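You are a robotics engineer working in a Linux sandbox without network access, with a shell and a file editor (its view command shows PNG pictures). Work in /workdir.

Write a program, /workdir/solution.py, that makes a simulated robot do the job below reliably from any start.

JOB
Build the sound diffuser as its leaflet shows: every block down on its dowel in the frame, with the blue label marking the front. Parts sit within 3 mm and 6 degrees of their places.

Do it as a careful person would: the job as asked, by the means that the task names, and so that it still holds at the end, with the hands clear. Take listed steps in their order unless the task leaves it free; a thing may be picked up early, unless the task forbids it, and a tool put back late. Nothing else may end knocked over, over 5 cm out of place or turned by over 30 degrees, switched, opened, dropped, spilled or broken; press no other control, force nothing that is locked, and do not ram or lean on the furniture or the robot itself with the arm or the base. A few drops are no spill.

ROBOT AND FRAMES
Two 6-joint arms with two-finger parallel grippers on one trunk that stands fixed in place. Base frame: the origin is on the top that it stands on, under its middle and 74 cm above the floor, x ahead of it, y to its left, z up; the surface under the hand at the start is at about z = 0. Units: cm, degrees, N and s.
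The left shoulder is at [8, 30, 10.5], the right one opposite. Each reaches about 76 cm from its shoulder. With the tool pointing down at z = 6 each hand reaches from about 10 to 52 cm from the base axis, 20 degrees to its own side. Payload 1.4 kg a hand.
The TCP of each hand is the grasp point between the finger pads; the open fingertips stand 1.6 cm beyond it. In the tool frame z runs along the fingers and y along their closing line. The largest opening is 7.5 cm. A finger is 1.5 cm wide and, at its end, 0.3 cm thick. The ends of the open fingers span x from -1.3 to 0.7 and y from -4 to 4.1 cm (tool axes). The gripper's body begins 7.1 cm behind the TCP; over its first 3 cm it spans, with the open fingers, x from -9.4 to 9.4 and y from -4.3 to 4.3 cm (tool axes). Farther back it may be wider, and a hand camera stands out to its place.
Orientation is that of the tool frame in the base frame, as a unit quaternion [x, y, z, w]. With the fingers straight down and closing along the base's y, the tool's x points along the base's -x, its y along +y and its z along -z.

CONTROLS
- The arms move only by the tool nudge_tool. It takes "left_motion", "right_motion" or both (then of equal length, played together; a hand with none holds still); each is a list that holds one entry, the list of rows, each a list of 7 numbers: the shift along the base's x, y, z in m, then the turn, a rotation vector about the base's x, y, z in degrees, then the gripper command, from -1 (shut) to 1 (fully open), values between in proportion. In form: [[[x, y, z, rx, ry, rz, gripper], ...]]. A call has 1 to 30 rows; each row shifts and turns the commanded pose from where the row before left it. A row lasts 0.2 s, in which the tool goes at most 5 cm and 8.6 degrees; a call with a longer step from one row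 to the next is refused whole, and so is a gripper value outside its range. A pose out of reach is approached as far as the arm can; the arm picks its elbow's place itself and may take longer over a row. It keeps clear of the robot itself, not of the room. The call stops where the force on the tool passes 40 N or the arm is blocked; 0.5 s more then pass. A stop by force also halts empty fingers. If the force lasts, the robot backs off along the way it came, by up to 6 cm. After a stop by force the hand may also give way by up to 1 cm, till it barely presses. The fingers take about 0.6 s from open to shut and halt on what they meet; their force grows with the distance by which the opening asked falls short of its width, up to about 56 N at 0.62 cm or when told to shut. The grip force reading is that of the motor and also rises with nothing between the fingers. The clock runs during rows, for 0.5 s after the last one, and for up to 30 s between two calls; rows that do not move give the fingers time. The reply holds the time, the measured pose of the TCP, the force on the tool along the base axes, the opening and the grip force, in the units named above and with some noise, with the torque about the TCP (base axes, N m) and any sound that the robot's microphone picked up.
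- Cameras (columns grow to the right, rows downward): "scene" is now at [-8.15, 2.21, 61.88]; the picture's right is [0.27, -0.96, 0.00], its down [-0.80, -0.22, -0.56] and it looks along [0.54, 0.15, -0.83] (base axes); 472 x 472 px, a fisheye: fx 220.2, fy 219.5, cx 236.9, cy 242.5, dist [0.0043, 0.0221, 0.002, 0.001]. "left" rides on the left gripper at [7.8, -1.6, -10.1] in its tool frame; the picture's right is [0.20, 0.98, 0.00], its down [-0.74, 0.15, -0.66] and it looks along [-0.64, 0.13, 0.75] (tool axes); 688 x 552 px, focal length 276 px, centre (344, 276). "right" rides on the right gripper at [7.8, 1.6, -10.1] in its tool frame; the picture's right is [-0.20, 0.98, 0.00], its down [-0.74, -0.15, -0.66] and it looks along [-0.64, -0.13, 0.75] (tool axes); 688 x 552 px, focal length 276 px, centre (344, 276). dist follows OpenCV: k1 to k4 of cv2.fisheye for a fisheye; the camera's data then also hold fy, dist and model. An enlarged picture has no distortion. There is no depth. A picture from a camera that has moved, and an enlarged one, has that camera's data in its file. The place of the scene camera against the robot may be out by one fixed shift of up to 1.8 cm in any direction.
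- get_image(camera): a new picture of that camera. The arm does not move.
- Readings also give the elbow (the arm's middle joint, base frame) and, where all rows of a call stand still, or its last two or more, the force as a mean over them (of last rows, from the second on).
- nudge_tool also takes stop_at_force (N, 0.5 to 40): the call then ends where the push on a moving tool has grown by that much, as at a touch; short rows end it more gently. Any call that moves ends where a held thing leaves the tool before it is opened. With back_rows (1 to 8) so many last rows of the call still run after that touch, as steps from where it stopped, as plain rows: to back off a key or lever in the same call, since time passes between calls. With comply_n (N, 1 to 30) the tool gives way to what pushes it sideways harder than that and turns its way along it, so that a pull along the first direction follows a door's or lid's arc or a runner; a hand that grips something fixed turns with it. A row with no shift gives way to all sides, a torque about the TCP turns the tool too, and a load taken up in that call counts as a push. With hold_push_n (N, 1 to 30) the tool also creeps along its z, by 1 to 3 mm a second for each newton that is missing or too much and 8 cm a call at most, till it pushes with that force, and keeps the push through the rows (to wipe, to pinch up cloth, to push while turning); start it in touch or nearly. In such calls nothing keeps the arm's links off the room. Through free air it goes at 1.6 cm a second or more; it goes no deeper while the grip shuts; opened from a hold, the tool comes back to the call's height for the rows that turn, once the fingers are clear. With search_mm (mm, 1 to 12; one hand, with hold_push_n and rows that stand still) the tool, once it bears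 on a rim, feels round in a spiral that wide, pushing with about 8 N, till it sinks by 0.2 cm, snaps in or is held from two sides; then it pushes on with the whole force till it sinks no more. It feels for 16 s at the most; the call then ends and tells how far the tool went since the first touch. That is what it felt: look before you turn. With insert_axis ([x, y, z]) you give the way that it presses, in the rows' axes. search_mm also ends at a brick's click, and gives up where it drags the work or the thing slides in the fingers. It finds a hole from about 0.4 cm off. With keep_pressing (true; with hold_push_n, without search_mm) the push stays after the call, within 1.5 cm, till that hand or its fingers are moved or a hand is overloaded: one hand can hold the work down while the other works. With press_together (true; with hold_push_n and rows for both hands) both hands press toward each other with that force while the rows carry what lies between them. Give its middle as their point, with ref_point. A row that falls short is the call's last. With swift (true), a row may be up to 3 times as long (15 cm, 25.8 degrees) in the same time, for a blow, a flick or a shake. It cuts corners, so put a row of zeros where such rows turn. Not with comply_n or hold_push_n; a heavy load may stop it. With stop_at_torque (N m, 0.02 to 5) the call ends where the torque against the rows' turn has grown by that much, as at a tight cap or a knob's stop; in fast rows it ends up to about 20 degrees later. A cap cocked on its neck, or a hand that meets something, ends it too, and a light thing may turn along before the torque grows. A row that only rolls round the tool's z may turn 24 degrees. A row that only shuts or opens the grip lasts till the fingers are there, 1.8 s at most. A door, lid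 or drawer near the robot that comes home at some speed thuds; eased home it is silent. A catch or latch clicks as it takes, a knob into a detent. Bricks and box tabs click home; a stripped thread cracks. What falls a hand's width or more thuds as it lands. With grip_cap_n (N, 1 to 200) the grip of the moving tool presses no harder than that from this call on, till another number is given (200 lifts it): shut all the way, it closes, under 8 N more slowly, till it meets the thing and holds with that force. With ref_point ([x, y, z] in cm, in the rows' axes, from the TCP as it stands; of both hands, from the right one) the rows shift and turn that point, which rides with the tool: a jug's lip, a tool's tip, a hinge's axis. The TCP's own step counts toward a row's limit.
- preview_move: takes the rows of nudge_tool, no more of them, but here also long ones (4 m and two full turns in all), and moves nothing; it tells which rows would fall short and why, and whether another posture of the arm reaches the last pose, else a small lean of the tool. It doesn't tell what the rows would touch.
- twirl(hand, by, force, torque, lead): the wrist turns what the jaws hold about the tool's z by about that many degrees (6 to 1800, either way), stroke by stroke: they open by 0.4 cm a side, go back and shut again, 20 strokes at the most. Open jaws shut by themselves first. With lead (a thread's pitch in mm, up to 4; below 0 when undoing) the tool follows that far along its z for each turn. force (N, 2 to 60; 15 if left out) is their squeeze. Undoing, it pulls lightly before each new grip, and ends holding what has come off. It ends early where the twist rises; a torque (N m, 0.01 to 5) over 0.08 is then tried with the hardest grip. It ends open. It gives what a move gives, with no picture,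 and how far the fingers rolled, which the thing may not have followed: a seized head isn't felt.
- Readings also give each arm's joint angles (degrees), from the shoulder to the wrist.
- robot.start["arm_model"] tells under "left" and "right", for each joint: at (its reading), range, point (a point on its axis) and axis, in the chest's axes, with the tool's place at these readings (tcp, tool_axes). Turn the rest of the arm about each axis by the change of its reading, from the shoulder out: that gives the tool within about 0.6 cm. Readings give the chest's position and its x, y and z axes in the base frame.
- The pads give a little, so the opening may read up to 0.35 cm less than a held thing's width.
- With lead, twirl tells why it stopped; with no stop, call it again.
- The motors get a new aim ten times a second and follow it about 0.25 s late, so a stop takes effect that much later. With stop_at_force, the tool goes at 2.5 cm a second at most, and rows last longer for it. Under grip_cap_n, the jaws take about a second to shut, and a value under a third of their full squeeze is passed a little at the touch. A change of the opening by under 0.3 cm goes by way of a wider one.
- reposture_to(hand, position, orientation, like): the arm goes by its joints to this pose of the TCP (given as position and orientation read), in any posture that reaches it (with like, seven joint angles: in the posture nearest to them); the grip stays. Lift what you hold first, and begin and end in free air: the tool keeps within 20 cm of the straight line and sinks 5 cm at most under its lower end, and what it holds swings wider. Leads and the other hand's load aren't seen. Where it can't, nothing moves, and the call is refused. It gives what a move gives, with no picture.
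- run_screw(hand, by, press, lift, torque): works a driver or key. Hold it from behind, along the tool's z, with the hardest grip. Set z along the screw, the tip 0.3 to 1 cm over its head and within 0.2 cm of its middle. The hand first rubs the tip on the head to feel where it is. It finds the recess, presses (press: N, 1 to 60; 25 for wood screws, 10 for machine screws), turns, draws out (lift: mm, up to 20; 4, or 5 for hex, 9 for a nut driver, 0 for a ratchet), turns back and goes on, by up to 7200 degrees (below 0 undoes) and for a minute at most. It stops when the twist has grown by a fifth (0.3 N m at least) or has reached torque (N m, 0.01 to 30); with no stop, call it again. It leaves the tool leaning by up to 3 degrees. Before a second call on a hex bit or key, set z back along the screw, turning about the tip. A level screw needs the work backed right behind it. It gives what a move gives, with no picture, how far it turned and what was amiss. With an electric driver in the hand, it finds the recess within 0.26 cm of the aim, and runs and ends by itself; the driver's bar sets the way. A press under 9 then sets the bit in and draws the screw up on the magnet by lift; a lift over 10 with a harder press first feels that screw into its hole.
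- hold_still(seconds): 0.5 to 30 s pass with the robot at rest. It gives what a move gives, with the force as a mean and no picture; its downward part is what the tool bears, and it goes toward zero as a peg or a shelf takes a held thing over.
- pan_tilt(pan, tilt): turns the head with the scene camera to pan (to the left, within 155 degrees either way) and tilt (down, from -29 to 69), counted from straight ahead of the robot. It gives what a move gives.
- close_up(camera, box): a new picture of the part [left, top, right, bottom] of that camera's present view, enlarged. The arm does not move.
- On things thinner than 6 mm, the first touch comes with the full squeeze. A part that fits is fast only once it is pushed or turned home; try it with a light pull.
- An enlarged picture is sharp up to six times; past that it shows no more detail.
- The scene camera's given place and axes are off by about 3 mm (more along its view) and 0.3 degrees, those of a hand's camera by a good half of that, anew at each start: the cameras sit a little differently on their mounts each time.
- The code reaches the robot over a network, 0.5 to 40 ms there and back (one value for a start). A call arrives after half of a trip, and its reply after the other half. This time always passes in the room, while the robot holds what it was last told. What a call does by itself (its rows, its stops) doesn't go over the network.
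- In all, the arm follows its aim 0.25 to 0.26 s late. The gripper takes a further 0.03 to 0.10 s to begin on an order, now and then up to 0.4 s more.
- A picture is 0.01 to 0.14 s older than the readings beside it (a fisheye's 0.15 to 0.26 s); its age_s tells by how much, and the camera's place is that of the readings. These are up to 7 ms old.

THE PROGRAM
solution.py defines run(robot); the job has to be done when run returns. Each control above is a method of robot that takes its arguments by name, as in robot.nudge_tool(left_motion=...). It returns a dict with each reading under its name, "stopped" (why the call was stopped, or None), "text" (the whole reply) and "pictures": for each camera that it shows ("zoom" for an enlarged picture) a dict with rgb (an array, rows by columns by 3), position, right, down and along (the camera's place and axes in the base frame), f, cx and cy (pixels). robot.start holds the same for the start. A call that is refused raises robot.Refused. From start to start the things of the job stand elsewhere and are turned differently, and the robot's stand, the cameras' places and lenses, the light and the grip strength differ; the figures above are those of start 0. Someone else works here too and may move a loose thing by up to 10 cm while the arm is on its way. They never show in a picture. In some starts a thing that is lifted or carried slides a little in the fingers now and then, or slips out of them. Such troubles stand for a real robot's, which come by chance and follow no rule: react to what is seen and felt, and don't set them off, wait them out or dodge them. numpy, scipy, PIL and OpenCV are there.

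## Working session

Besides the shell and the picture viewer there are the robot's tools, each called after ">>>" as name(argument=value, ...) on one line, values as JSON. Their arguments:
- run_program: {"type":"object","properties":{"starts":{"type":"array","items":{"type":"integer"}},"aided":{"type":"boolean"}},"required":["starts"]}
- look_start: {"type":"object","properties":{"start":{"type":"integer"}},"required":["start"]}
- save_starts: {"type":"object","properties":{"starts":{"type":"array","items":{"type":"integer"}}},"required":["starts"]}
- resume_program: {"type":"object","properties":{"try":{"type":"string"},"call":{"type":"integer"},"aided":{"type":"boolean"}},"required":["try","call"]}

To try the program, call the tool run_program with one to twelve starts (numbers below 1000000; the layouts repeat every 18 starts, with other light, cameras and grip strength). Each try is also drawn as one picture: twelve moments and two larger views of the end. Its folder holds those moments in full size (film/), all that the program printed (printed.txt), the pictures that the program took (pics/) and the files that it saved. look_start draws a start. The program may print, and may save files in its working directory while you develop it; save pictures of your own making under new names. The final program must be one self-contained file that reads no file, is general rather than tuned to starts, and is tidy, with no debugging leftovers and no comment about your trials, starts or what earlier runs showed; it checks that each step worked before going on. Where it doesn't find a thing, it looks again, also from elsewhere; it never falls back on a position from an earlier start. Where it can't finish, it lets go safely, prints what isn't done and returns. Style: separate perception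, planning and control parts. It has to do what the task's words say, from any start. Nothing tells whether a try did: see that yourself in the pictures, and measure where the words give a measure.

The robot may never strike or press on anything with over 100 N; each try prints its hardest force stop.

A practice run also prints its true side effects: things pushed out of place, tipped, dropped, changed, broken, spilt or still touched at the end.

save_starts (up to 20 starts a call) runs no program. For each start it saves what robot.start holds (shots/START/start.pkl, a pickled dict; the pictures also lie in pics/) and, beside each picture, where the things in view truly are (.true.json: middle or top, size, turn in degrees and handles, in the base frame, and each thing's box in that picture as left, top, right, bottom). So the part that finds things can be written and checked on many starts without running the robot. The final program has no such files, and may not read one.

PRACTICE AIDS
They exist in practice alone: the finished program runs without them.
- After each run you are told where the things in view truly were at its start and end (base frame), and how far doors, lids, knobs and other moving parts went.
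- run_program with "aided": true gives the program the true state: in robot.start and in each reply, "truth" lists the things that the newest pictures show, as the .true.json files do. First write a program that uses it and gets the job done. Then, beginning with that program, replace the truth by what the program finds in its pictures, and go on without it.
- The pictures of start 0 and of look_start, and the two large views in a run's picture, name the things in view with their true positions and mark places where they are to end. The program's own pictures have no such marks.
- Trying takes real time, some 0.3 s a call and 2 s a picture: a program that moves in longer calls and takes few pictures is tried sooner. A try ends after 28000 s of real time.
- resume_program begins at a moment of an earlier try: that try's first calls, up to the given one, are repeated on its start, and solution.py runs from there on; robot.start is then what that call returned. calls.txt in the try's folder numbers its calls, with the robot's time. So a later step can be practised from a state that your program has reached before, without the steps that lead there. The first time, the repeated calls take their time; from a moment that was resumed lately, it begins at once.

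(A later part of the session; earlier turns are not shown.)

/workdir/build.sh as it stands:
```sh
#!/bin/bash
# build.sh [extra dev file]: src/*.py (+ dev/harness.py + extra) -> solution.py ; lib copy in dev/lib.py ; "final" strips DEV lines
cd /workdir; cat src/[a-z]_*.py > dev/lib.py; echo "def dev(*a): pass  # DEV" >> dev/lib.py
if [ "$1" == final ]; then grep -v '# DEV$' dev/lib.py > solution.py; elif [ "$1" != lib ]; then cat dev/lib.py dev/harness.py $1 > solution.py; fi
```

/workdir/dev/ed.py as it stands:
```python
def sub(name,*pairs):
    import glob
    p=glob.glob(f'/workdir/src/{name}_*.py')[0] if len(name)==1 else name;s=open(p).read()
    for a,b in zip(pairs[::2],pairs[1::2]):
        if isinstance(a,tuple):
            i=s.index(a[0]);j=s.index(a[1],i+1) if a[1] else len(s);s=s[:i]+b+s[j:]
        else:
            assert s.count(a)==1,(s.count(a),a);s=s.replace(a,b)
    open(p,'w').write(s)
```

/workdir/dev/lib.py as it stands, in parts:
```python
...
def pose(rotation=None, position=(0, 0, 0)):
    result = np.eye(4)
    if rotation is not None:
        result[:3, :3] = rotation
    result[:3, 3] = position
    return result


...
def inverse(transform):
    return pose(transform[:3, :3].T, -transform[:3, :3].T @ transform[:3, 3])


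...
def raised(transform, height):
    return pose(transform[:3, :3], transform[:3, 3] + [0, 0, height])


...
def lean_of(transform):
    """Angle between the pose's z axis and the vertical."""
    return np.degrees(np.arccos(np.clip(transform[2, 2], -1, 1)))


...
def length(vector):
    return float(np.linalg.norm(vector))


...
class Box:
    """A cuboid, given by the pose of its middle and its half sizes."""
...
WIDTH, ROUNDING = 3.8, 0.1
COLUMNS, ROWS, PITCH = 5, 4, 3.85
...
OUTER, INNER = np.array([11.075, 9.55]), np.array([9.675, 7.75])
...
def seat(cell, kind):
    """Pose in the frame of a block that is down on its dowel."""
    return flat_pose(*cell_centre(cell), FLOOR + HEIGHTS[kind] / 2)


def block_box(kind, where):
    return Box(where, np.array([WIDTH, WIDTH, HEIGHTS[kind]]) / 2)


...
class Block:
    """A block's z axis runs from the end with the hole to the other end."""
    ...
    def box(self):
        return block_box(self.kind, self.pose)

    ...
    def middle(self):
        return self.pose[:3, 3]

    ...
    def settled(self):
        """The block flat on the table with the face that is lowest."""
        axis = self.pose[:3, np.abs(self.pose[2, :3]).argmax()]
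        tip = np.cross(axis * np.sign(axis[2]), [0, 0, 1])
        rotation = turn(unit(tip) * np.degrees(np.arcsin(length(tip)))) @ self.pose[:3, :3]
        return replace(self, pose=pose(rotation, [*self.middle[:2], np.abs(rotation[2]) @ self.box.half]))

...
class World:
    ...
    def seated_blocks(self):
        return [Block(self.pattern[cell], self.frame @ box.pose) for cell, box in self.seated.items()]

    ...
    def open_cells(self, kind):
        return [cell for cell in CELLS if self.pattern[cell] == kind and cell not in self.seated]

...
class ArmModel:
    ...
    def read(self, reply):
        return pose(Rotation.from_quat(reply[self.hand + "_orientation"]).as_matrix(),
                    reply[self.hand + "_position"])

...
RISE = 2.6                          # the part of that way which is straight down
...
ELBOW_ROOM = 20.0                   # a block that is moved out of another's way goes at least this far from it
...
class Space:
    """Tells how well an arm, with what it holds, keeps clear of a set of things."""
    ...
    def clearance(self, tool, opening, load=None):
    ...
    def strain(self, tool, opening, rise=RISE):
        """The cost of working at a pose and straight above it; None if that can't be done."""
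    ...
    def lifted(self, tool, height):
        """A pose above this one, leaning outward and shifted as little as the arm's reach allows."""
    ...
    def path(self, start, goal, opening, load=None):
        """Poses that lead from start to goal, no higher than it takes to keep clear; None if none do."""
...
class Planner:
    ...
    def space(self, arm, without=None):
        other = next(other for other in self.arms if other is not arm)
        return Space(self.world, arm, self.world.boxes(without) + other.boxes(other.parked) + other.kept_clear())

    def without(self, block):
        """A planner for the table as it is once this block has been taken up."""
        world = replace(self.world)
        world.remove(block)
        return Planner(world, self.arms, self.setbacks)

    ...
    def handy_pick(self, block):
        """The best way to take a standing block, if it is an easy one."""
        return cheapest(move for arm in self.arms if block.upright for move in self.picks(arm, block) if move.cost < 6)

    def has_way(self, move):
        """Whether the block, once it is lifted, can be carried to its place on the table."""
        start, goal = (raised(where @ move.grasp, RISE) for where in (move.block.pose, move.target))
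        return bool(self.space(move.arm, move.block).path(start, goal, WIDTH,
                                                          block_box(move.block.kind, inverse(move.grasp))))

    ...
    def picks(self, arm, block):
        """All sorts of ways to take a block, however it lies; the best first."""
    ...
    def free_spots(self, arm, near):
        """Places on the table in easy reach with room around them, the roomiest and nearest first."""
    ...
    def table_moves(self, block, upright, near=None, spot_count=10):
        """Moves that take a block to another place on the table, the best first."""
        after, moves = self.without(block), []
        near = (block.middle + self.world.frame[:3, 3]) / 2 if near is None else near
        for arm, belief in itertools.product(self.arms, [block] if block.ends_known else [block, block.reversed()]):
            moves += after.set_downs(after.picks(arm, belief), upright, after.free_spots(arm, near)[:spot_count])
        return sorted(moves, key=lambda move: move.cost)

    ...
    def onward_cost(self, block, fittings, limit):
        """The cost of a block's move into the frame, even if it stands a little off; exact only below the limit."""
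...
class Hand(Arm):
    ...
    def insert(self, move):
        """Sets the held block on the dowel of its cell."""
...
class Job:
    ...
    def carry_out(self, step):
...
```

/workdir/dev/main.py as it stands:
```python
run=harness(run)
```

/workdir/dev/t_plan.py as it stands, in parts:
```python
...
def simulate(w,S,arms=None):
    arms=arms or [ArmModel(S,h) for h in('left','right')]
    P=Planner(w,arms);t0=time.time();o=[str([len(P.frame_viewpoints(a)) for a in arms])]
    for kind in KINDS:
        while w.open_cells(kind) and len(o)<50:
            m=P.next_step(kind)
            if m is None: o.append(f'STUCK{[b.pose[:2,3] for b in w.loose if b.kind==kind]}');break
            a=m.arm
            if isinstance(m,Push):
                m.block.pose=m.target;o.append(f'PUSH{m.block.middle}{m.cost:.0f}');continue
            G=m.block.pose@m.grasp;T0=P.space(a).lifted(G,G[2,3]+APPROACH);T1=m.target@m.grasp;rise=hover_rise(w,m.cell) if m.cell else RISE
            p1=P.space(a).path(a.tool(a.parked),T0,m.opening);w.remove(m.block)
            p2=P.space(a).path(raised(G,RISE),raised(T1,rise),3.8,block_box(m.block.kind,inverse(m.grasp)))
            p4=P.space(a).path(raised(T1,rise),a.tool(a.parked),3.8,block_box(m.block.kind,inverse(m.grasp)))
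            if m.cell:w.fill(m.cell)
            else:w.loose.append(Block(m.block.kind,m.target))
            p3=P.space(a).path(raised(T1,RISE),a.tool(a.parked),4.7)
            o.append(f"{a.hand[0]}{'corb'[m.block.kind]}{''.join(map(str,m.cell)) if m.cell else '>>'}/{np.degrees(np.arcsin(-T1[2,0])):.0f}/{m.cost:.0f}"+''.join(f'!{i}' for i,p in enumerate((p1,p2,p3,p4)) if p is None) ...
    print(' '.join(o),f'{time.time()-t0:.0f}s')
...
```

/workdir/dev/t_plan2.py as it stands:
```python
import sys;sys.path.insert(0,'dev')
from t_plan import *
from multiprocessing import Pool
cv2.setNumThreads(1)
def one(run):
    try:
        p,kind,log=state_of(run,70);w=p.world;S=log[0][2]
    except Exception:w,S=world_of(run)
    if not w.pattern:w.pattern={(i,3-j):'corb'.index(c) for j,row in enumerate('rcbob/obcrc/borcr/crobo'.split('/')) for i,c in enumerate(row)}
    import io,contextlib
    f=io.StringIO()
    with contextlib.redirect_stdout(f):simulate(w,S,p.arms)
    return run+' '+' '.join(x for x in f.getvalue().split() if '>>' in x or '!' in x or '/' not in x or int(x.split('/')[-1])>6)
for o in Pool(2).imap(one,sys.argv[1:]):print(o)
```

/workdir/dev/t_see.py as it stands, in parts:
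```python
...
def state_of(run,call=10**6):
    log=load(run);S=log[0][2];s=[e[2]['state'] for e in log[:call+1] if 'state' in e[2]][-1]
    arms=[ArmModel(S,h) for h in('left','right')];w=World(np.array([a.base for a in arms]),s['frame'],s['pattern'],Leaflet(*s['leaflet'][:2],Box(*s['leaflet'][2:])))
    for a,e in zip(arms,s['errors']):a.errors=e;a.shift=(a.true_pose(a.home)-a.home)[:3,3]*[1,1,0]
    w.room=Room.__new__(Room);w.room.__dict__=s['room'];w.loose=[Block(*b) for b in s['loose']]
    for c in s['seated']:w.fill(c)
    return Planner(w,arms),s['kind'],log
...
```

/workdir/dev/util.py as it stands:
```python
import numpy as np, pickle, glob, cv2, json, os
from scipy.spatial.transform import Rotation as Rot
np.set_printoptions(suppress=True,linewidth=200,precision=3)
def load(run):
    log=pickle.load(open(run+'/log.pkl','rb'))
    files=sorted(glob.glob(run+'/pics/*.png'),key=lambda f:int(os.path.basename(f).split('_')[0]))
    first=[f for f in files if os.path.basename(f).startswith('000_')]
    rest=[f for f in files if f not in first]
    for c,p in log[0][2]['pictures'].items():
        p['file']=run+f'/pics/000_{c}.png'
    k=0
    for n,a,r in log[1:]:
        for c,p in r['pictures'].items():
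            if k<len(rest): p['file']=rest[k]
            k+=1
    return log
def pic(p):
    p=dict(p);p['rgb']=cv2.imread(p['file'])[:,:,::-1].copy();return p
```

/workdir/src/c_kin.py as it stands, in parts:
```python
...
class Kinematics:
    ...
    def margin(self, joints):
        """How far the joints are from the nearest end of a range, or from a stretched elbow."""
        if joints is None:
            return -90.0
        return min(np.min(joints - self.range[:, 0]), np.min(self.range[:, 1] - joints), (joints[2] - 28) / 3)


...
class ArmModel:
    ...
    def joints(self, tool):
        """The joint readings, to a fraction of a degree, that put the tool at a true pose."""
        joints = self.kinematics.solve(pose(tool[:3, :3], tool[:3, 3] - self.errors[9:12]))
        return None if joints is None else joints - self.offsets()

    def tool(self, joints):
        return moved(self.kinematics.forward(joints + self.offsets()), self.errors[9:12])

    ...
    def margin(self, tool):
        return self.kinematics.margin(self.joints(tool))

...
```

```bash
cd /workdir && cat src/h_job.py
```

```text
# ======================================================================================
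# The job
# ======================================================================================

class Stuck(Exception):
    """The job can't be finished."""


class Scout:
    """Keeps the world up to date, with the head's camera and, where that falls short, with those of the hands."""
    MAX_CLOSE_VIEWS = 10

    def __init__(self, head, hands, planner):
        self.head, self.hands, self.planner, self.world = head, hands, planner, planner.world
        self.random = np.random.default_rng(0)
        self.unfound = 0        # blocks that the last search did not find

    def overview(self, points=None, tile=0.62):
        """A view from the head, with the arms masked out."""
        view = self.head.look(points, tile)
        for hand in self.hands.values():
            for box in hand.model.boxes(hand.joints) + ([hand.held.box] if hand.load else []):
                view.paint(view.usable, box.corners(), 0)
        return view

    def surroundings(self, radius=45.0):
        angles = np.radians(np.arange(0, 360, 20))
        ring = self.world.frame[:3, 3] + radius * np.c_[0.6 * np.cos(angles), np.sin(angles), 0 * angles]
        return np.vstack([ring, ring + [0, 0, max(HEIGHTS)]])

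    def close_views(self, points, weights):
        """Views from the hands, one after the other, that between them show as many of the points as they can."""
        for arm, tool in itertools.islice(self.planner.viewpoints(points, weights, self.random), self.MAX_CLOSE_VIEWS):
            hand = self.hands[arm]
            for other in self.hands.values():
                if other is not hand:
                    other.park()
            hand.grip = OPENINGS[0]
            if hand.way_to(tool):
                hand.travel(tool)
                yield hand.look()

    def face_frame(self):
        """Turns the head to the frame, and returns its view."""
        pans = [0, 35, -35, 70, -70, 0]
        while pans:
            pan = pans.pop(0)
            self.head.face(pan)
            view = self.overview()
            frame = find_frame(view, self.world)
            if frame is not None:
                towards = frame[:3, 3] - view.eye
                bearing = np.degrees(np.arctan2(towards[1], towards[0]))
                if abs(bearing - pan) < 8 or not pans:
                    self.world.frame = self.head.level(view, frame)
                    return view
                pans[0] = bearing
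        raise Stuck("the frame is not to be found")

    def study_leaflet(self):
        world, reading = self.world, {}
        outline = world.leaflet.scale * OUTER * SQUARE_CORNERS
        overview = self.overview(apply(world.leaflet.panel, np.c_[1.3 * outline, np.zeros(4)]))
        close_views = self.close_views(apply(world.leaflet.panel, np.c_[outline, np.ones(4)]), np.full(4, 20.0))
        for view in itertools.chain([overview], close_views):
            reading.update(read_leaflet(view, world.leaflet, world.loose_boxes()))
            world.pattern = pattern_from(reading)
            if world.pattern:
                return
        raise Stuck("the leaflet can't be read")

    def survey(self):
        """Finds the frame, the leaflet and the blocks that are in plain view."""
        world, view = self.world, self.face_frame()
        world.leaflet = find_leaflet(view) or find_leaflet(self.overview(self.surroundings(60) + [0, 0, 8], 0.5))
        if not world.leaflet:
            raise Stuck("the leaflet is not to be found")
        world.room = Room(view, world.bases)
        world.room.account_for(world.assembly() + [world.leaflet.box])
        find_standing_blocks(view, world)
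        dev('blocks', len(world.loose), world.frame[:2, 3], yaw_of(world.frame), np.sort([b.q for b in world.loose])[:3])  # DEV
        return view

    def look_at_frame(self):
        """Follows the frame, and notes which blocks sit in it."""
        world = self.world
        for attempt in range(3):
            view = self.overview(Box(world.frame @ flat_pose(0, 0, 5), np.r_[OUTER + 1, 5]).corners())
            before = world.frame
            if not track_frame(view, world):
                track_frame(self.overview(self.surroundings()), world)
            elif alike(before, world.frame, 1.5, 8) or attempt:
                break
        else:
            raise Stuck("the frame is not to be found")
        track_cells(view, world)
        return view

    def review(self):
        """Checks all that is known against new pictures, and searches for what is no longer where it was."""
        world, frame_view = self.world, self.look_at_frame()
        if world.loose:
            track_blocks(self.overview(np.vstack([box.corners() for box in world.loose_boxes()]), 1.0), world)
        if len(world.lacking()) > self.unfound:
            self.search(frame_view)

    def start_afresh(self):
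        self.world.loose = []
        self.search(self.look_at_frame())

    def search(self, frame_view):
        """Looks for the blocks that are lacking: from the head, then from the hands."""
        world, overview = self.world, self.overview(self.surroundings())
        find_standing_blocks(overview, world)
        for view in (frame_view, overview):
            find_fallen_blocks(view, world, self.random)
        self.search_closely(overview, True)

    def search_closely(self, overview, fallen):
        world = self.world
        for view in self.close_views(*hiding_places(overview, world)) if world.lacking() else ():
            find_standing_blocks(view, world)
            if fallen:
                find_fallen_blocks(view, world, self.random)
            dev('hand search', world.lacking())  # DEV
            if not world.lacking():
                break
        self.unfound = len(world.lacking())


class Job:
    MAX_STEPS, MAX_SETBACKS_IN_A_ROW = 75, 12

    def __init__(self, robot):
        arms = [ArmModel(robot.start, hand) for hand in ("left", "right")]
        self.world = World(np.array([arm.base for arm in arms]))
        self.planner = Planner(self.world, arms)
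        self.hands = {arm: Hand(robot, arm, self.planner) for arm in arms}
        self.scout = Scout(Head(robot), self.hands, self.planner)

    def attempt(self, action, *arguments):
        """Returns what the action returns; after a setback None, with the hands withdrawn."""
        try:
            return action(*arguments)
        except Setback as setback:
            print(f"Looking again: {setback}.")
            dev('SETBACK', setback)  # DEV
            for hand in self.hands.values():
                hand.withdraw()
            return None

    def park(self):
        for hand in self.hands.values():
            hand.park()

    def free_hands(self):
        for arm, hand in self.hands.items():
            if hand.load:
                move = self.planner.put_away(arm, hand.held, hand.tool, hand.source)
                if move is None:
                    raise Stuck("there is no place to put a block down")
                self.carry_out(move)

    def prepare(self):
        for hand in self.hands.values():
            hand.follow([hand.model.tool(joints) for joints in np.linspace(hand.joints, hand.model.parked, 30)], rest=0)
        view = self.scout.survey()
        for hand in self.hands.values():
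            self.attempt(hand.calibrate)
            self.attempt(hand.park)
        self.scout.study_leaflet()
        self.attempt(self.scout.search_closely, view, False)

    def carry_out(self, step):
        hand, tool = self.hands[step.arm], step.start if isinstance(step, Push) else step.block.pose @ step.grasp
        dev('STEP', type(step).__name__, hand.hand, NAMES[step.block.kind], step.block.middle, round(lean_of(step.block.pose)), getattr(step, 'cell', 0), 'cost', round(step.cost, 1), 'tilt', round(180 - lean_of(tool)), 'z', tool[2, 3].round(1))  # DEV
        try:
            if isinstance(step, Push):
                hand.push(step)
                return
            if not hand.load:
                hand.take(step)
            tool = step.target @ step.grasp
            if step.cell:
                hand.insert(step)
            else:
                hand.put_down(step.target)
        except Setback:
            self.planner.setbacks.append((step.arm, tool))
            raise

    def advance(self):
        """Looks at the table and takes one step. Returns whether it saw the diffuser complete."""
        self.free_hands()
        self.park()
        self.scout.review()
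        self.park()
        kind = next((kind for kind in KINDS if self.world.open_cells(kind)), None)
        if kind is None:
            return True
        step = self.planner.next_step(kind)
        if step is None:
            self.scout.start_afresh()
            self.park()
            step = self.planner.next_step(kind)
        if step is None:
            raise Stuck(f"no further {NAMES[kind]} block can be found and gripped")
        self.carry_out(step)
        return False

    def build(self):
        self.prepare()
        setbacks = 0
        for _ in range(self.MAX_STEPS):
            done = self.attempt(self.advance)
            if done:
                return
            setbacks = setbacks + 1 if done is None else 0
            if setbacks > self.MAX_SETBACKS_IN_A_ROW:
                break
        raise Stuck("too many steps went wrong")

    def give_up(self, reason):
        """Lets go of what the hands hold, on whatever is below them, and tells what isn't done."""
        for hand in self.hands.values():
            if hand.load:
                self.attempt(hand.sink, hand.tool[2, 3])
                hand.release(RELEASE_OPENING)
        if self.world.room:
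            self.attempt(self.park)
        print(f"Not done: {reason}; {len(CELLS) - len(self.world.seated)} of the blocks are not in the frame.")


def run(robot):
    job = Job(robot)
    try:
        job.build()
    except (Stuck, Setback, robot.Refused) as reason:
        job.give_up(reason)
    else:
        print("The diffuser is complete.")
```

```bash
cd /workdir && cat > /tmp/d161.py <<'EOF'
import sys;sys.path.insert(0,'dev')
from t_see import *
for call in (204,):
    P,kind,log=state_of('runs/021_start161',call)
    w=P.world
    b=[b for b in w.loose if b.kind==kind][0]
    fittings={arm:P.fittings(arm,kind) for arm in P.arms}
    a=P.arms[1]
    for m in P.picks(a,b):
        T=b.pose@m.grasp;print('pick',m.cost,m.opening,180-lean_of(T),T[:3,3],a.joints(T),a.margin(T),a.margin(raised(T,RISE)))
    moves=P.table_moves(b,True)
    print(len(moves))
    after=P.without(b)
    for m in moves[:12]:
        print(round(m.cost,1),m.target[:3,3],after.onward_cost(Block(b.kind,m.target).settled(),fittings,np.inf),P.has_way(m))
    m=moves[0]
    start, goal = (raised(where @ m.grasp, RISE) for where in (m.block.pose, m.target))
    sp=P.space(a,b);load=block_box(b.kind,inverse(m.grasp))
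    print([sp.clearance(t,WIDTH,load) for t in (start,goal)])
    for h in (0,8,11,14,17,20):
        stops=[a.joints(t) for t in (start,sp.lifted(start,h),sp.lifted(goal,h),goal)]
        poses=[a.tool(j) for x,y in zip(stops,stops[1:]) for j in np.linspace(x,y,int(np.abs(y-x).max()/2)+2)[1:]]
        print(h,np.array([sp.clearance(t,WIDTH,load) for t in poses]).round(1))
EOF
python3 /tmp/d161.py; cat src/c_kin.py
```

```text
pick 3.423424072799497 6.0 36.00000069194351 [ 15.93 -27.38   2.76] [  5.58  11.93 132.89  68.92  84.91   9.57] 19.082680873255384 12.504438491882127
pick 4.517001148507286 6.0 36.00000069194351 [ 16.33 -27.39   2.76] [  5.45  12.67 131.92  69.15  84.99   9.47] 18.850324211531643 12.34511883711086
59
4.7 [ 26.  -24.    1.4] inf True
4.8 [ 32.  -22.    1.4] inf True
4.9 [ 26.  -24.    1.4] inf True
4.9 [ 26.  -24.    1.4] inf True
5.2 [ 34.  -32.    1.4] inf True
5.6 [ 24.  -30.    1.4] inf True
5.6 [ 30.  -28.    1.4] inf True
5.7 [ 32.  -22.    1.4] inf True
5.7 [ 38.  -36.    1.4] inf True
6.0 [ 28.  -34.    1.4] inf True
6.0 [ 24.  -30.    1.4] inf True
6.1 [ 30.  -28.    1.4] inf True
[1.4903250156907792, 2.600000000005535]
0 [1.5 1.9 1.9 2.  2.  1.9 1.7 1.7 1.6 1.5 1.4 1.4 1.4 1.4 1.4 1.4 1.4 1.5 1.5 1.6 1.7 1.8 1.9 2.  2.1 2.3 2.4 2.6 2.6]
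8 [1.7 1.9 1.9 1.8 1.9 1.9 2.  2.2 2.4 2.6 2.9 3.2 3.7 3.7 3.7 3.7 3.7 3.7 3.7 3.7 3.7 3.7 3.7 3.7 3.7 3.7 3.7 3.7 3.7 3.7 3.7 3.7 3.7 3.3 2.6]
11 [2.1 2.6 3.  3.3 3.6 3.7 3.7 3.7 3.7 3.7 3.7 3.7 3.7 3.7 3.7 3.7 3.7 3.7 3.7 3.7 3.7 3.7 3.7 3.7 3.7 3.7 3.7 3.7 3.7 3.7 3.7 3.7 3.7 3.7 3.7 3.7 3.7 3.7 3.7 3.7 3.7 3.7 3.3 2.6]
14 [2.3 3.  3.5 3.7 3.7 3.7 3.7 3.7 3.7 3.7 3.7 3.7 3.7 3.7 3.7 3.7 3.7 3.7 3.7 3.7 3.7 3.7 3.7 3.7 3.7 3.7 3.7 3.7 3.7 3.7 3.7 3.7 3.7 3.7 3.7 3.7 3.7 3.7 3.7 3.7 3.7 3.7 3.7 3.7 3.7 3.7 3.7 3.7 3.7
 3.7 3.3 2.6]
17 [2.5 3.3 3.7 3.7 3.7 3.7 3.7 3.7 3.7 3.7 3.7 3.7 3.7 3.7 3.7 3.7 3.7 3.7 3.7 3.7 3.7 3.7 3.7 3.7 3.7 3.7 3.7 3.7 3.7 3.7 3.7 3.7 3.7 3.7 3.7 3.7 3.7 3.7 3.7 3.7 3.7 3.7 3.7 3.7 3.7 3.7 3.7 3.7 3.7
 3.7 3.7 3.7 3.4 2.6]
20 [2.7 3.3 3.7 3.7 3.7 3.7 3.7 3.7 3.7 3.7 3.7 3.7 3.7 3.7 3.7 3.7 3.7 3.7 3.7 3.7 3.7 3.7 3.7 3.7 3.7 3.7 3.7 3.7 3.7 3.7 3.7 3.7 3.7 3.7 3.7 3.7 3.7 3.7 3.7 3.7 3.7 3.7 3.7 3.7 3.7 3.7 3.7 3.7 3.7
 3.5 2.6]

# ======================================================================================
# Model of the robot
# ======================================================================================

TOOL_DOWN = np.diag([-1.0, 1.0, -1.0])
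FULL_OPENING = 7.5
FINGER_TIP = np.array([0.35, 0.0, 1.6])
# Outline of a finger in the tool's x and z, with its thickness there.
FINGER_FRONT = np.array([[0.7, 1.55, 0.3], [0.8, -1.8, 0.95], [1.0, -4.6, 2.4], [1.0, -6.6, 2.4]])
FINGER_BACK = np.array([[-0.1, 1.55, 0.3], [-3.3, -1.8, 0.95], [-7.6, -4.6, 2.4], [-9.4, -5.0, 2.4]])
GRIPPER_BODY = Box(flat_pose(-4.3, 0, -7.6), np.array([5.1, 4.5, 1.2]))


def tool_pose(position, heading, tilt):
    """Fingers down, then swung out by tilt towards the heading."""
    return pose(turn([0, 0, heading]) @ turn([0, -tilt, 0]) @ TOOL_DOWN, position)


def finger_corners(opening, side):
    outline = np.vstack([FINGER_FRONT, FINGER_BACK])
    return np.vstack([np.c_[outline[:, 0], side * (opening / 2 + part * outline[:, 2]), outline[:, 1]]
                      for part in (0, 1)])


class Kinematics:
    """One arm: a turning base, three joints that pitch, one that swings sideways and one that rolls."""
    JOINTS = [0, 1, 3, 4, 5, 6]
    SQUARE = np.array([0.0, 0.0, 90.0, 90.0, 90.0, 0.0])    # here all axes lie along the base's

    def __init__(self, start, hand):
        model = start["arm_model"][hand]
        chest = pose(np.array(start["chest axes"]).T, start["chest position"])
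        self.range = np.array(model["range"])[self.JOINTS]
        self.points = apply(chest, model["point"])[self.JOINTS]
        self.axes = unit(np.array(model["axis"])[self.JOINTS] @ chest[:3, :3].T)
        tool = chest @ pose(Rotation.from_matrix(np.array(model["tool_axes"]).T).as_matrix(), model["tcp"])
        links = self.links(self.SQUARE - np.array(model["at"])[self.JOINTS])
        self.points = np.array([apply(link, point) for link, point in zip(links, self.points)])
        self.axes = np.round([link[:3, :3] @ axis for link, axis in zip(links, self.axes)])
        self.tool = links[-1] @ tool
        self.wrist = np.r_[self.points[5, :2], self.points[4, 2]]
        self.base = self.points[0]

    def links(self, angles):
        chain, result = np.eye(4), []
        for angle, point, axis in zip(angles, self.points, self.axes):
            rotation = turn(axis * angle)
            chain = chain @ pose(rotation, point - rotation @ point)
            result.append(chain)
        return result

    def forward(self, joints):
        return self.links(joints - self.SQUARE)[-1] @ self.tool

    def skeleton(self, joints):
        """Shoulder, elbow, end of the forearm, wrist motor and wrist."""
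        links = self.links(joints - self.SQUARE)
        motor = self.wrist + [5.5, 0, 0]
        return np.array([self.points[1], apply(links[1], self.points[2]), apply(links[2], self.points[3]),
                         apply(links[3], motor), apply(links[3], self.wrist)])

    def solve(self, tool):
        """Joint angles for a tool pose, whatever their ranges; None if the arm is too short."""
        motion = tool @ inverse(self.tool)
        wrist = apply(motion, self.wrist) - self.base
        heading = np.arctan2(wrist[1], wrist[0])
        m = turn([0, 0, -np.degrees(heading)]) @ motion[:3, :3]
        pitch, roll = np.arctan2(m[0, 2], m[2, 2]), np.arctan2(m[1, 0], m[1, 1])
        swing = -np.arcsin(np.clip(m[1, 2], -1, 1))
        # In the arm's plane a point is the complex number height + i * reach.
        shoulder, elbow, end, middle = (complex(p[2], p[0]) for p in
                                        np.vstack([self.points[1:4], self.wrist]) - self.base)
        upper, fore = elbow - shoulder, end - elbow
        span = complex(wrist[2], np.hypot(*wrist[:2])) - (middle - end) * np.exp(1j * pitch) - shoulder
        cosine = (abs(span) ** 2 - abs(upper) ** 2 - abs(fore) ** 2) / (2 * abs(upper) * abs(fore))
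        if abs(cosine) > 1:
            return None
        bend = np.arccos(cosine) - np.angle(fore / upper)
        lift = np.angle(span / (upper + fore * np.exp(1j * bend)))
        angles = np.degrees([heading, lift, bend, pitch - lift - bend, swing, roll])
        return self.SQUARE + angles * self.axes.sum(axis=1)

    def margin(self, joints):
        """How far the joints are from the nearest end of a range, or from a stretched elbow."""
        if joints is None:
            return -90.0
        return min(np.min(joints - self.range[:, 0]), np.min(self.range[:, 1] - joints), (joints[2] - 28) / 3)


def spheres_along(a, b, radius, spacing):
    count = int(length(np.subtract(b, a)) / spacing) + 2
    return np.c_[np.linspace(a, b, count), np.full(count, radius)]


def box_along(a, b, radius):
    return Box(pose(axes_along(b - a), (a + b) / 2), np.array([0, 0, length(b - a) / 2]) + radius)


@lru_cache(maxsize=None)
def hand_spheres(opening, camera_side):
    """Spheres (x, y, z, radius) in the tool's axes that cover the hand, with more margin away from the tips."""
    parts = []
    for level in (0, 0.25, 0.5, 0.75, 1, 1.33, 1.67, 2, 3):
        front, back = (np.array([np.interp(level, range(4), column) for column in edge.T])
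                       for edge in (FINGER_FRONT, FINGER_BACK))
        for side, thickness in itertools.product((-1, 1), (0, front[2])):
            y = side * (opening / 2 + thickness)
            parts.append(spheres_along([front[0], y, front[1]], [back[0], y, back[1]], 0.25 + 0.15 * level, 1.3))
    for y, z in itertools.product(np.linspace(-4.3, 4.3, 7), (-6.6, -8.5)):
        parts.append(spheres_along([-9.3, y, z], [0.7, y, z], 0.9, 1.6))
    camera = [8.5, 1.75 * camera_side, -11.0]
    parts += [[[*camera, 2.4]], spheres_along([-2, 0, -12.2], camera, 1.4, 1.5),
              spheres_along([-4.4, 0, -11], [-4.4, 0, -17], 4.0, 3)]
    return np.vstack(parts)


class ArmModel:
    """An arm's shape, and where its tool truly is for a reading, as learnt from the hand's camera."""
    # Unknowns: six joint offsets, sag of three joints, a shift of all readings, a shift of the camera.
    SPREAD = np.array([1.2, 1.2, 1.2, 1.5, 1.5, 1.5, 0.5, 0.5, 0.5, 0.8, 0.8, 0.2, 0.12, 0.12, 0.12])
    NOISE = np.array([0.15, 0.15, 0.12, 0.35, 0.35, 0.35])

    def __init__(self, start, hand):
        self.hand, self.kinematics = hand, Kinematics(start, hand)
        self.home = self.read(start)
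        self.mount = inverse(self.home) @ camera_pose(start["pictures"][hand])
        self.errors, self.doubt = np.zeros(len(self.SPREAD)), np.diag(self.SPREAD ** 2)
        self.shift = np.zeros(3)    # of the whole robot, as the head's camera places things

    def read(self, reply):
        return pose(Rotation.from_quat(reply[self.hand + "_orientation"]).as_matrix(),
                    reply[self.hand + "_position"])

    def true_pose(self, reading, errors=None):
        errors = self.errors if errors is None else errors
        joints = self.kinematics.solve(reading)
        if joints is None:
            return moved(reading, errors[9:12])
        reach = np.linalg.norm((self.kinematics.skeleton(joints) - self.kinematics.base)[:, :2], axis=1)
        joints = joints + errors[:6]
        joints[1:4] += errors[6:9] * (reach[4] - reach[:3]) / [30, 25, 7]
        return moved(self.kinematics.forward(joints), errors[9:12])

    def reading_for(self, tool):
        reading = tool
        for _ in range(3):
            error = difference(tool, self.true_pose(reading))
            reading = moved(reading, error[:3], error[3:])
        return reading

    def camera(self, reading, errors=None):
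        errors = self.errors if errors is None else errors
        return self.true_pose(reading, errors) @ moved(self.mount, errors[12:])

    def learn(self, reading, camera):
        """Takes in where the camera truly was at this reading (a Kalman filter's step)."""
        expected = self.camera(reading)
        slopes = np.array([difference(self.camera(reading, self.errors + step), expected)
                           for step in 0.01 * np.eye(len(self.errors))]).T / 0.01
        gain = self.doubt @ slopes.T @ np.linalg.inv(slopes @ self.doubt @ slopes.T + np.diag(self.NOISE ** 2))
        self.errors = self.errors + gain @ difference(camera, expected)
        self.doubt = self.doubt - gain @ slopes @ self.doubt
        # In the home posture the fingertips are read nearly right, so what is off there is the head's camera.
        self.shift = (self.true_pose(self.home) - self.home)[:3, 3] * [1, 1, 0]

    def joints(self, tool):
        """The joint readings, to a fraction of a degree, that put the tool at a true pose."""
        joints = self.kinematics.solve(pose(tool[:3, :3], tool[:3, 3] - self.errors[9:12]))
        return None if joints is None else joints - self.offsets()

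    def tool(self, joints):
        return moved(self.kinematics.forward(joints + self.offsets()), self.errors[9:12])

    def skeleton(self, joints):
        return self.kinematics.skeleton(joints + self.offsets()) + self.errors[9:12]

    def offsets(self):
        return self.errors[:6] + np.r_[0, self.errors[6:8], 0, 0, 0]

    def margin(self, tool):
        return self.kinematics.margin(self.joints(tool))

    @property
    def base(self):
        return self.kinematics.base * [1, 1, 0] + self.shift

    def heading_to(self, point):
        return np.degrees(np.arctan2(point[1] - self.base[1], point[0] - self.base[0]))

    def pedestal(self):
        return Box(flat_pose(*self.base[:2], 6.5), np.array([4.0, 4.0, 6.5]))

    def foot(self):
        """The space above the base plate, which the robot keeps both hands out of."""
        return Box(flat_pose(*self.base), np.array([4.2, 11.0, 6.6]))

    def kept_clear(self):
        """The space around the parked arm's base that the robot keeps the other hand out of."""
        shoulder = flat_pose(*self.base, self.parked[0]) @ flat_pose(2, 0, 10.5)
        return [self.foot(), Box(shoulder, np.array([4.2, 6.0, 4.2]))]

    @property
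    def parked(self):
        """Joint angles at which the arm is folded up, out of the head's view of the table."""
        return np.array([15.0 * np.sign(self.base[1]), -45.0, 94.0, 5.0, 90.0, 0.0])

    def eye(self, tool):
        return apply(tool, self.mount[:3, 3])

    def own_gap(self, joints, spheres):
        """How much more room than the robot demands the spheres leave to the arm's foot, shoulder and upper arm."""
        links = self.kinematics.links(joints + self.offsets() - Kinematics.SQUARE)
        x, y, _ = self.kinematics.base
        shoulder = Box(moved(links[0] @ flat_pose(x + 1.7, y, 7), self.shift), np.array([3.0, 2.2, 5.6]))
        upper_arm = Box(moved(links[1] @ flat_pose(x + 2.0, y, 24), self.shift), np.array([1.7, 3.4, 13.0]))
        return min(np.min(box.distance(spheres[:, :3]) - spheres[:, 3]) - room
                   for box, room in ((self.foot(), 0.0), (shoulder, 1.1), (upper_arm, 1.5)))

    def spheres(self, tool, opening):
        local = hand_spheres(round(opening, 1), np.sign(self.mount[1, 3]))
        return np.c_[apply(tool, local[:, :3]), local[:, 3]]

    def boxes(self, joints):
        """The whole arm, roughly."""
        shoulder, elbow, end, motor, wrist = self.skeleton(joints)
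        tool, offset = self.tool(joints), 5 * unit(elbow - shoulder)
        return [self.pedestal(), Box(flat_pose(*self.base), np.array([4.3, 10.8, 0.3])),
                box_along(shoulder, elbow, 3.6), box_along(elbow + offset, end, 4.2),
                box_along(motor, wrist, 4.0), Box(tool @ flat_pose(-4.3, 0, -7), np.array([5.5, 6.5, 9.0])),
                Box(tool @ flat_pose(5, self.mount[1, 3], -11.3), np.array([5.8, 2.2, 2.2]))]
```

```bash
cd /workdir && cat > /tmp/d161.py <<'EOF'
import sys;sys.path.insert(0,'dev')
from t_see import *
for call in (204,):
    P,kind,log=state_of('runs/021_start161',call)
    w=P.world
    b=[b for b in w.loose if b.kind==kind][0]
    fittings={arm:P.fittings(arm,kind) for arm in P.arms}
    print(w.open_cells(kind),[(w.frame@seat(c,kind))[:3,3] for c in w.open_cells(kind)])
    for a,f in fittings.items():print(a.hand,{k:round(v[0],1) for k,v in f.items()})
    after=P.without(b)
    near=w.bases.mean(axis=0) + [18, 0, 0]
    print([after.free_spots(a,near) for a in P.arms])
    moves=P.table_moves(b,True,near)
    for m in moves:
        print(round(m.cost,1),m.target[:3,3],after.onward_cost(Block(b.kind,m.target).settled(),fittings,np.inf))
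    print([ (b.kind,b.middle[:2].round(1).tolist()) for b in w.loose])
EOF
python3 /tmp/d161.py; ls runs/021_start161 | head
```

```text
[(0, 0)] [array([39.85,  8.45,  2.6 ])]
left {(-5, 0.65): np.float64(5.0), (0, 0.65): np.float64(3.1), (5, 0.65): np.float64(3.1), (10, 0.65): np.float64(3.5), (15, 0.65): np.float64(4.3)}
right {}
[[array([24., 30.]), array([28., 34.]), array([34., 34.]), array([40., 32.]), array([24., 38.]), array([30., 40.]), array([38., 38.]), array([44., 36.]), array([10.,  6.]), array([48., 40.])], [array([ 32., -22.]), array([ 26., -24.]), array([ 30., -28.]), array([ 24., -30.]), array([ 34., -32.]), array([ 38., -36.]), array([ 44., -36.]), array([10.,  6.]), array([ 14., -46.]), array([ 32., -14.])]]
4.6 [ 32.  -22.    1.4] inf
4.9 [ 26.  -24.    1.4] inf
5.0 [ 26.  -24.    1.4] inf
5.0 [ 26.  -24.    1.4] inf
5.2 [ 34.  -32.    1.4] inf
5.5 [ 32.  -22.    1.4] inf
5.6 [ 24.  -30.    1.4] inf
5.6 [ 30.  -28.    1.4] inf
5.7 [ 38.  -36.    1.4] inf
6.0 [ 24.  -30.    1.4] inf
6.1 [ 30.  -28.    1.4] inf
6.4 [ 26.  -24.    1.4] inf
6.4 [ 14.  -46.    1.4] inf
6.5 [ 24.  -30.    1.4] inf
6.7 [ 24.  -30.    1.4] inf
6.7 [ 32.  -14.    1.4] inf
6.8 [ 34.   -32.     1.65] inf
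6.9 [ 14.  -46.    1.4] inf
7.2 [ 24.   -30.     1.65] inf
7.3 [ 30.   -28.     1.65] inf
7.4 [ 14.   -46.     1.65] inf
7.7 [ 30.   -28.     1.84] inf
7.8 [ 30.   -28.     1.84] inf
7.9 [ 34.   -32.     1.65] inf
7.9 [ 24.   -30.     1.84] inf
7.9 [ 24.   -30.     1.65] inf
8.0 [ 24.   -30.     1.84] inf
8.0 [ 34.   -32.     1.84] inf
8.0 [ 34.   -32.     1.84] inf
8.1 [ 30.   -28.     1.84] inf
8.1 [ 38.   -36.     1.84] inf
8.2 [ 38.   -36.     1.84] inf
8.3 [ 26.  -24.    1.4] inf
8.4 [ 44.   -36.     1.84] inf
8.4 [ 24.   -30.     1.65] inf
8.5 [ 34.   -32.     1.84] inf
8.6 [ 44.   -36.     1.84] inf
8.6 [ 14.   -46.     1.84] inf
8.7 [ 14.   -46.     1.84] inf
8.8 [ 14.   -46.     1.84] inf
8.9 [ 14.   -46.     1.84] inf
8.9 [ 38.   -36.     1.84] inf
9.3 [ 14.  -46.    1.4] inf
9.5 [ 32.  -22.    1.4] inf
10.5 [ 30.   -28.     1.84] inf
[(3, [15.4, -11.1]), (1, [40.8, 18.4]), (1, [43.7, -25.6]), (2, [15.6, 11.7]), (1, [50.6, 27.6]), (3, [38.7, -13.3]), (1, [25.1, -14.0]), (0, [14.3, -27.4]), (2, [31.0, 16.9]), (3, [25.2, 19.2]), (2, [50.9, -28.9]), (2, [32.2, 23.5]), (2, [47.4, 19.0]), (1, [48.5, -14.6]), (3, [18.9, 19.9]), (3, [14.0, -0.3])]
calls.txt
dev.txt
film
film.png
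log.pkl
pics
printed.txt
solution.py
```

```bash
cd /workdir && cp -r src /tmp/src_021 && PYTHONPATH=dev python3 - <<'EOF'
from ed import sub
sub('e',
'''        self.setbacks = list(setbacks)      # (arm, tool pose) where a step went wrong
''',
'''        self.setbacks = list(setbacks)      # (arm, tool pose) where a step went wrong
        self.cleared = []                   # places that blocks were moved from since the last went into the frame
        self.handover = world.bases.mean(axis=0) + [18, 0, 0]   # both arms reach what stands around here
''',
'''        return (step or self.move_aside(self.world.loose, blocks, ELBOW_ROOM)
                or self.move_aside(self.world.seated_blocks(), blocks, 2 * PITCH))
''',
'''        return step or next(filter(None, self.last_resorts(blocks, fittings)), None)

    def last_resorts(self, blocks, fittings):
        """Moves, or None, that make room where it may be lacking: at the frame, between the arms, at the blocks."""
        others, seated = [other for other in self.world.loose if other not in blocks], self.world.seated_blocks()
        if fittings and not any(fittings.values()):
            yield self.move_aside(others, [self.world.frame[:3, 3]], ELBOW_ROOM + OUTER[1])
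        for block in filter(self.handy_pick, blocks):
            yield self.bring_out(block)
            yield self.move_aside(others, [self.handover], ELBOW_ROOM)
        yield self.move_aside(others, [block.middle for block in blocks], ELBOW_ROOM)
        yield self.move_aside(seated, [block.middle for block in blocks], 2 * PITCH)
''',
'''        for near in (None, self.world.bases.mean(axis=0) + [18, 0, 0]):''',
'''        for near in (None, self.handover):''',
('    def make_way(self, block):','    # ---- where to look from ----'),
'''    def bring_out(self, block):
        """A move to a place where a block can be taken in many more ways than now."""
        after, ways = self.without(block), sum(len(self.picks(arm, block)) for arm in self.arms)
        for move in self.table_moves(block, True)[:12]:
            if len(after.picks(move.arm, Block(block.kind, move.target).settled())) > 2 * ways and self.has_way(move):
                return move
        return None

    def clearing_moves(self, block):
        """Moves that take a block out of the way, but not to a place that has just been cleared."""
        return [move for move in self.table_moves(block, True)
                if all(length((move.target[:3, 3] - place)[:2]) > 5 for place in self.cleared + [block.middle])]

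    def make_way(self, block):
        """A move that takes away the one neighbour which keeps a block from being handy."""
        neighbours = sorted(self.without(block).world.loose, key=lambda other: length(other.middle - block.middle))
        for other in neighbours[:5]:
            pick = self.without(other).handy_pick(block)
            for move in self.clearing_moves(other) if pick else ():
                space = Space(self.world, pick.arm, [Box(move.target, other.box.half + 3)])
                if space.strain(block.pose @ pick.grasp, pick.opening) and self.has_way(move):
                    return move
        return None

    def move_aside(self, blocks, places, reach):
        """A move that takes one of the blocks, the nearer the better, out of this reach of the places."""
        def distance(where):
            return min(length(where[:3, 3] - place) for place in places)

        for block in sorted(blocks, key=lambda block: distance(block.pose)):
            for move in self.clearing_moves(block) if distance(block.pose) < reach else ():
                if distance(move.target) > reach and self.has_way(move):
                    return move
        return None

''')
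sub('h',
'''        self.carry_out(step)
        return False
''',
'''        source = step.block.middle
        self.carry_out(step)
        self.planner.cleared = [] if isinstance(step, Move) and step.cell else self.planner.cleared + [source]
        return False
''')
EOF
grep -n "def middle" -A3 src/*.py; grep -n "^OUTER" src/*.py; ./build.sh lib
python3 - <<'EOF'
import re
s=open('/workdir/dev/t_plan.py').read()
s=s.replace("            a=m.arm\n","            a=m.arm;P.cleared=[] if isinstance(m,Move) and m.cell else P.cleared+[m.block.middle.copy()]\n")
s=s.replace("if m.cell else '>>'}","if m.cell else '>>%d,%d'%tuple(m.target[:2,3].round())}")
open('/workdir/dev/t_plan.py','w').write(s)
EOF
cat > /tmp/d161.py <<'EOF'
import sys;sys.path.insert(0,'dev')
from t_plan import *
for call in (181,228):
    P,kind,log=state_of('runs/021_start161',call)
    simulate(P.world,log[0][2],P.arms)
EOF
time python3 /tmp/d161.py
```

```text
src/b_kit.py:109:    def middle(self):
src/b_kit.py-110-        return self.pose[:3, 3]
src/b_kit.py-111-
src/b_kit.py-112-    @property
src/b_kit.py:13:OUTER, INNER = np.array([11.075, 9.55]), np.array([9.675, 7.75])
[4, 4] rb>>14,0/12/2 rc>>26,-24/-36/5 lc>>24,30/36/4 lc00/5/5 lo40/15/2 ro33/10/2 lo20/15/2 ro02/20/2 ro11/20/3 lr41/15/2 rr03/20/2 lr32/15/3 lr10/15/4 lr21/20/4 lb30/20/2 lb43/20/2 rb23/20/2 lb01/25/3 rb12/25/4 36s
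[4, 4] rb>>14,-14/12/2 rc>>26,-24/-36/5 lc>>24,30/36/5 lc00/5/5 lo40/15/2 ro33/10/2 lo20/15/2 ro02/20/2 ro11/20/3 lr41/15/2 rr03/20/2 lr32/15/3 lr10/15/4 lr21/20/4 lb30/20/2 lb43/20/2 rb23/20/2 lb01/25/3 rb12/25/4 36s
real	1m13.302s
user	1m12.937s
sys	0m0.124s
```

```bash
cd /workdir && time python3 dev/t_plan2.py runs/021_start* runs/018_start125 runs/018_start143 runs/017_start107 runs/017_start110 2>&1 | cut -c1-220; ./build.sh dev/main.py
```

```text
runs/021_start145 [4, 4] rc>>16,12/28/5 29s
runs/021_start146 [4, 4] rc>>10,10/4/3 ro>>30,-10/12/3 lr>>24,30/-28/6 33s
runs/021_start150 [4, 2] lc00/10/7 lb>>22,36/-12/4 22s
runs/021_start151 [4, 4] lc>>32,32/-28/4 lb12/35/7 25s
runs/021_start158 [4, 4] rb>>16,6/12/1 rc>>22,-14/-28/2 ro11/20/7 38s
runs/021_start161 [4, 4] rb>>14,0/12/2 rc>>26,-24/-36/5 lc>>24,30/36/4 44s
runs/021_start164 [4, 4] lc>>12,10/28/3 ro11/30/8 lr>>26,30/-28/5 28s
runs/021_start174 [4, 4] lc>>24,18/-28/4 ro>>34,-18/20/3 rr>>36,-18/20/2 lb>>24,16/-4/2 29s
runs/021_start179 [4, 4] rb>>14,0/12/2 rc>>24,-24/-36/5 lc>>24,32/36/4 42s
runs/021_start197 [4, 4] rb>>14,2/12/2 rc>>32,-22/-36/5 lc>>40,32/36/4 42s
runs/018_start125 [4, 4] rb>>14,0/12/2 rc>>32,-22/-36/5 lc>>40,32/36/4 43s
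runs/018_start143 [4, 4] rb>>12,-2/12/2 rc>>28,-24/-36/5 lc>>36,32/36/4 44s
runs/017_start107 [4, 4] lc>>24,30/-4/3 rb>>14,0/12/2 rc>>30,-24/-36/5 lc>>40,30/36/4 50s
runs/017_start110 [4, 4] rc>>22,-14/-4/3 ro>>30,-10/12/4 lr>>24,30/-28/6 30s
real	4m12.909s
user	8m17.493s
sys	0m0.182s
```

```bash
cd /workdir && for r in 179 197; do grep -E "STEP|SETBACK" runs/021_start$r/dev.txt | sed -n 5,11p; echo; done; grep -B14 -A3 "did not meet the table" runs/021_start197/dev.txt | cut -c1-170 | head -40; grep -n "def put_down" -A42 src/g_hand.py
```

```text
178 STEP Move right black [ 21.38 -24.98   4.38] 0 None cost 1.5 tilt 12 z 8.1
201 STEP Move left black [ 15.27 -10.66   4.38] 0 None cost 1.4 tilt 20 z 8.1
225 STEP Move right cream [ 14.14 -26.97   1.39] 0 None cost 7.0 tilt 36 z 2.8
251 STEP Move left cream [ 17.82 -15.67   1.39] 0 (0, 0) cost 6.3 tilt 0 z 2.9
281 STEP Move left orange [40.69 18.86  2.38] 0 (4, 0) cost 1.7 tilt 15 z 4.1
316 STEP Move right orange [ 24.89 -13.62   2.38] 0 (3, 3) cost 1.7 tilt 10 z 4.6
368 STEP Move right orange [ 43.48 -25.15   2.43] 0 (2, 0) cost 1.9 tilt 15 z 4.1

184 STEP Move right black [ 21.75 -24.6    4.38] 0 None cost 1.9 tilt 12 z 8.1
207 STEP Move left black [ 15.65 -10.29   4.38] 0 None cost 1.6 tilt 20 z 8.1
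233 STEP Move right cream [ 14.51 -26.58   1.39] 0 None cost 8.6 tilt 36 z 2.8
258 STEP Move left cream [10.45 -7.47  1.4 ] 0 (0, 0) cost 4.7 tilt 5 z 2.9
294 STEP Move left orange [41.09 19.17  2.39] 0 (4, 0) cost 1.7 tilt 15 z 4.1
327 STEP Move right orange [ 25.27 -13.26   2.39] 0 (3, 3) cost 1.7 tilt 10 z 4.6
379 STEP Move right orange [ 43.92 -24.84   2.39] 0 (2, 0) cost 1.9 tilt 15 z 4.1

1061 aim 0.87 [-0.41  0.17 -0.24  1.15 -0.22 -0.75]
1061 hole 3 None None
1066 at 0.83 [ 0.07 -0.02  0.03  0.3   0.09  0.24] [-0.06 -0.11  0.05  0.31  0.16  0.69]
1067 closed 3.67
1070   held 0.96 [ 0.1   0.12 -0.08 -0.76 -0.03  0.08] SLID
1072     sink [-0.2  0.  -0.1] [ 0.24 -0.16 -0.03]
1073     sink [-0.2 -1.   0.8] [ 0.22 -0.16 -0.08]
1074     sink [0.4 0.4 0.3] [ 0.2  -0.17 -0.04]
1075     sink [0.  0.5 0.4] [ 0.28 -0.11 -0.04]
1076     sink [-0.9  0.2  0.7] [ 0.24 -0.03 -0.01]
1077     sink [-1.2  0.6  1.3] [ 0.14 -0.06 -0.16]
1078     sink [-0.3  0.   3.8] [ 0.06 -0.04 -0.37]
1079     sink [-1.6  0.9  5. ] [-0.06 -0.09 -0.6 ]
1080     sink [-0.8  0.7  5.2] [-0.05 -0.04 -0.84]
1080 SETBACK the block did not meet the table
1082 STEP Move left black [32.15 20.01  6.02] 14 None cost 0.6 tilt 72 z 9.2
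1084   held 0.95 [-0.02  0.   -0.02 -0.    0.55 -0.01] 
1086     sink [-0.2  0.7  1.1] [ 0.03  0.08 -0.33]
143:    def put_down(self, target):
144-        """Sets the held block on the table."""
145-        self.travel(raised(target @ inverse(self.load.pose), RISE))
146-        self.watch_load(self.look(self.held.middle), self.world.boxes(), in_the_open=True)
147-        self.follow([raised(target @ inverse(self.load.pose), 1.0)], pace=0.2)
148-        if not self.sink(2.5):
149-            raise Setback("the block did not meet the table")
150-        self.world.loose.append(replace(self.load, pose=target).settled())
151-        self.release(OPENINGS[0])
152-
153-    def push(self, push):
154-        seen = self.aim_at(push.block, push.start, 0.0)
155-        start, end = (moved(tool, seen.middle - push.block.middle) for tool in (push.start, push.end))
156-        self.reach_down(start)
157-        self.world.remove(push.block)
158-        self.world.loose.append(replace(seen, pose=push.target))
159-        self.follow([end], pace=0.15, rest=0, stop_at_force=18)
160-        back = moved(end, 0.25 * (start - end)[:3, 3])
161-        self.follow([back, raised(back, RISE)], pace=0.3, rest=0)
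162-
163-    # ---- into the frame ----
164-
165-    def watch_load(self, view, others, in_the_open):
166-        """Refines where the block is between the fingers, and notes a slide. Returns whether it was made out."""
167-        fit, slid = find_held_block(view, self.held, self.tool @ flat_pose(*PAD), others, in_the_open)
168-        dev('  held', round(fit.support, 2), difference(inverse(self.tool) @ fit.pose, self.load.pose), 'SLID' * bool(slid))  # DEV
169-        if fit.support < 0.4:
170-            return False
171-        self.sightings = 1 if slid else self.sightings + 1
172-        change = difference(inverse(self.tool) @ fit.pose, self.load.pose) / min(self.sightings, 4)
173-        self.load = replace(self.load, pose=moved(self.load.pose, change[:3], change[3:]))
174-        return True
175-
176-    def watch_cell(self, cell, from_above=False):
177-        """Measures the held block and the frame; from above the cell, it searches widely for both."""
178-        place = apply(self.frame, [*cell_centre(cell), self.foot(cell)[2, 3]])
179-        view = self.look((place + self.held.middle) / 2, 1.8)
180-        if not self.watch_load(view, replace(self.world, frame=self.frame).boxes(), from_above) and from_above:
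181-            raise Setback("the held block can't be made out")
182-        spread = np.array([0.15, 0.15, 0.1, 0.3, 0.3, 0.4]) * (2.5 if from_above else 1)
183-        fit = fit_pose(self.look() if from_above else view, frame_shape(self.world.seated), self.frame, spread,
184-                       self.world.loose_boxes() + [self.held.box], pose(position=place), from_above)
185-        dev('  frame', round(fit.support, 2), fit.count, difference(fit.pose, self.frame))  # DEV
```

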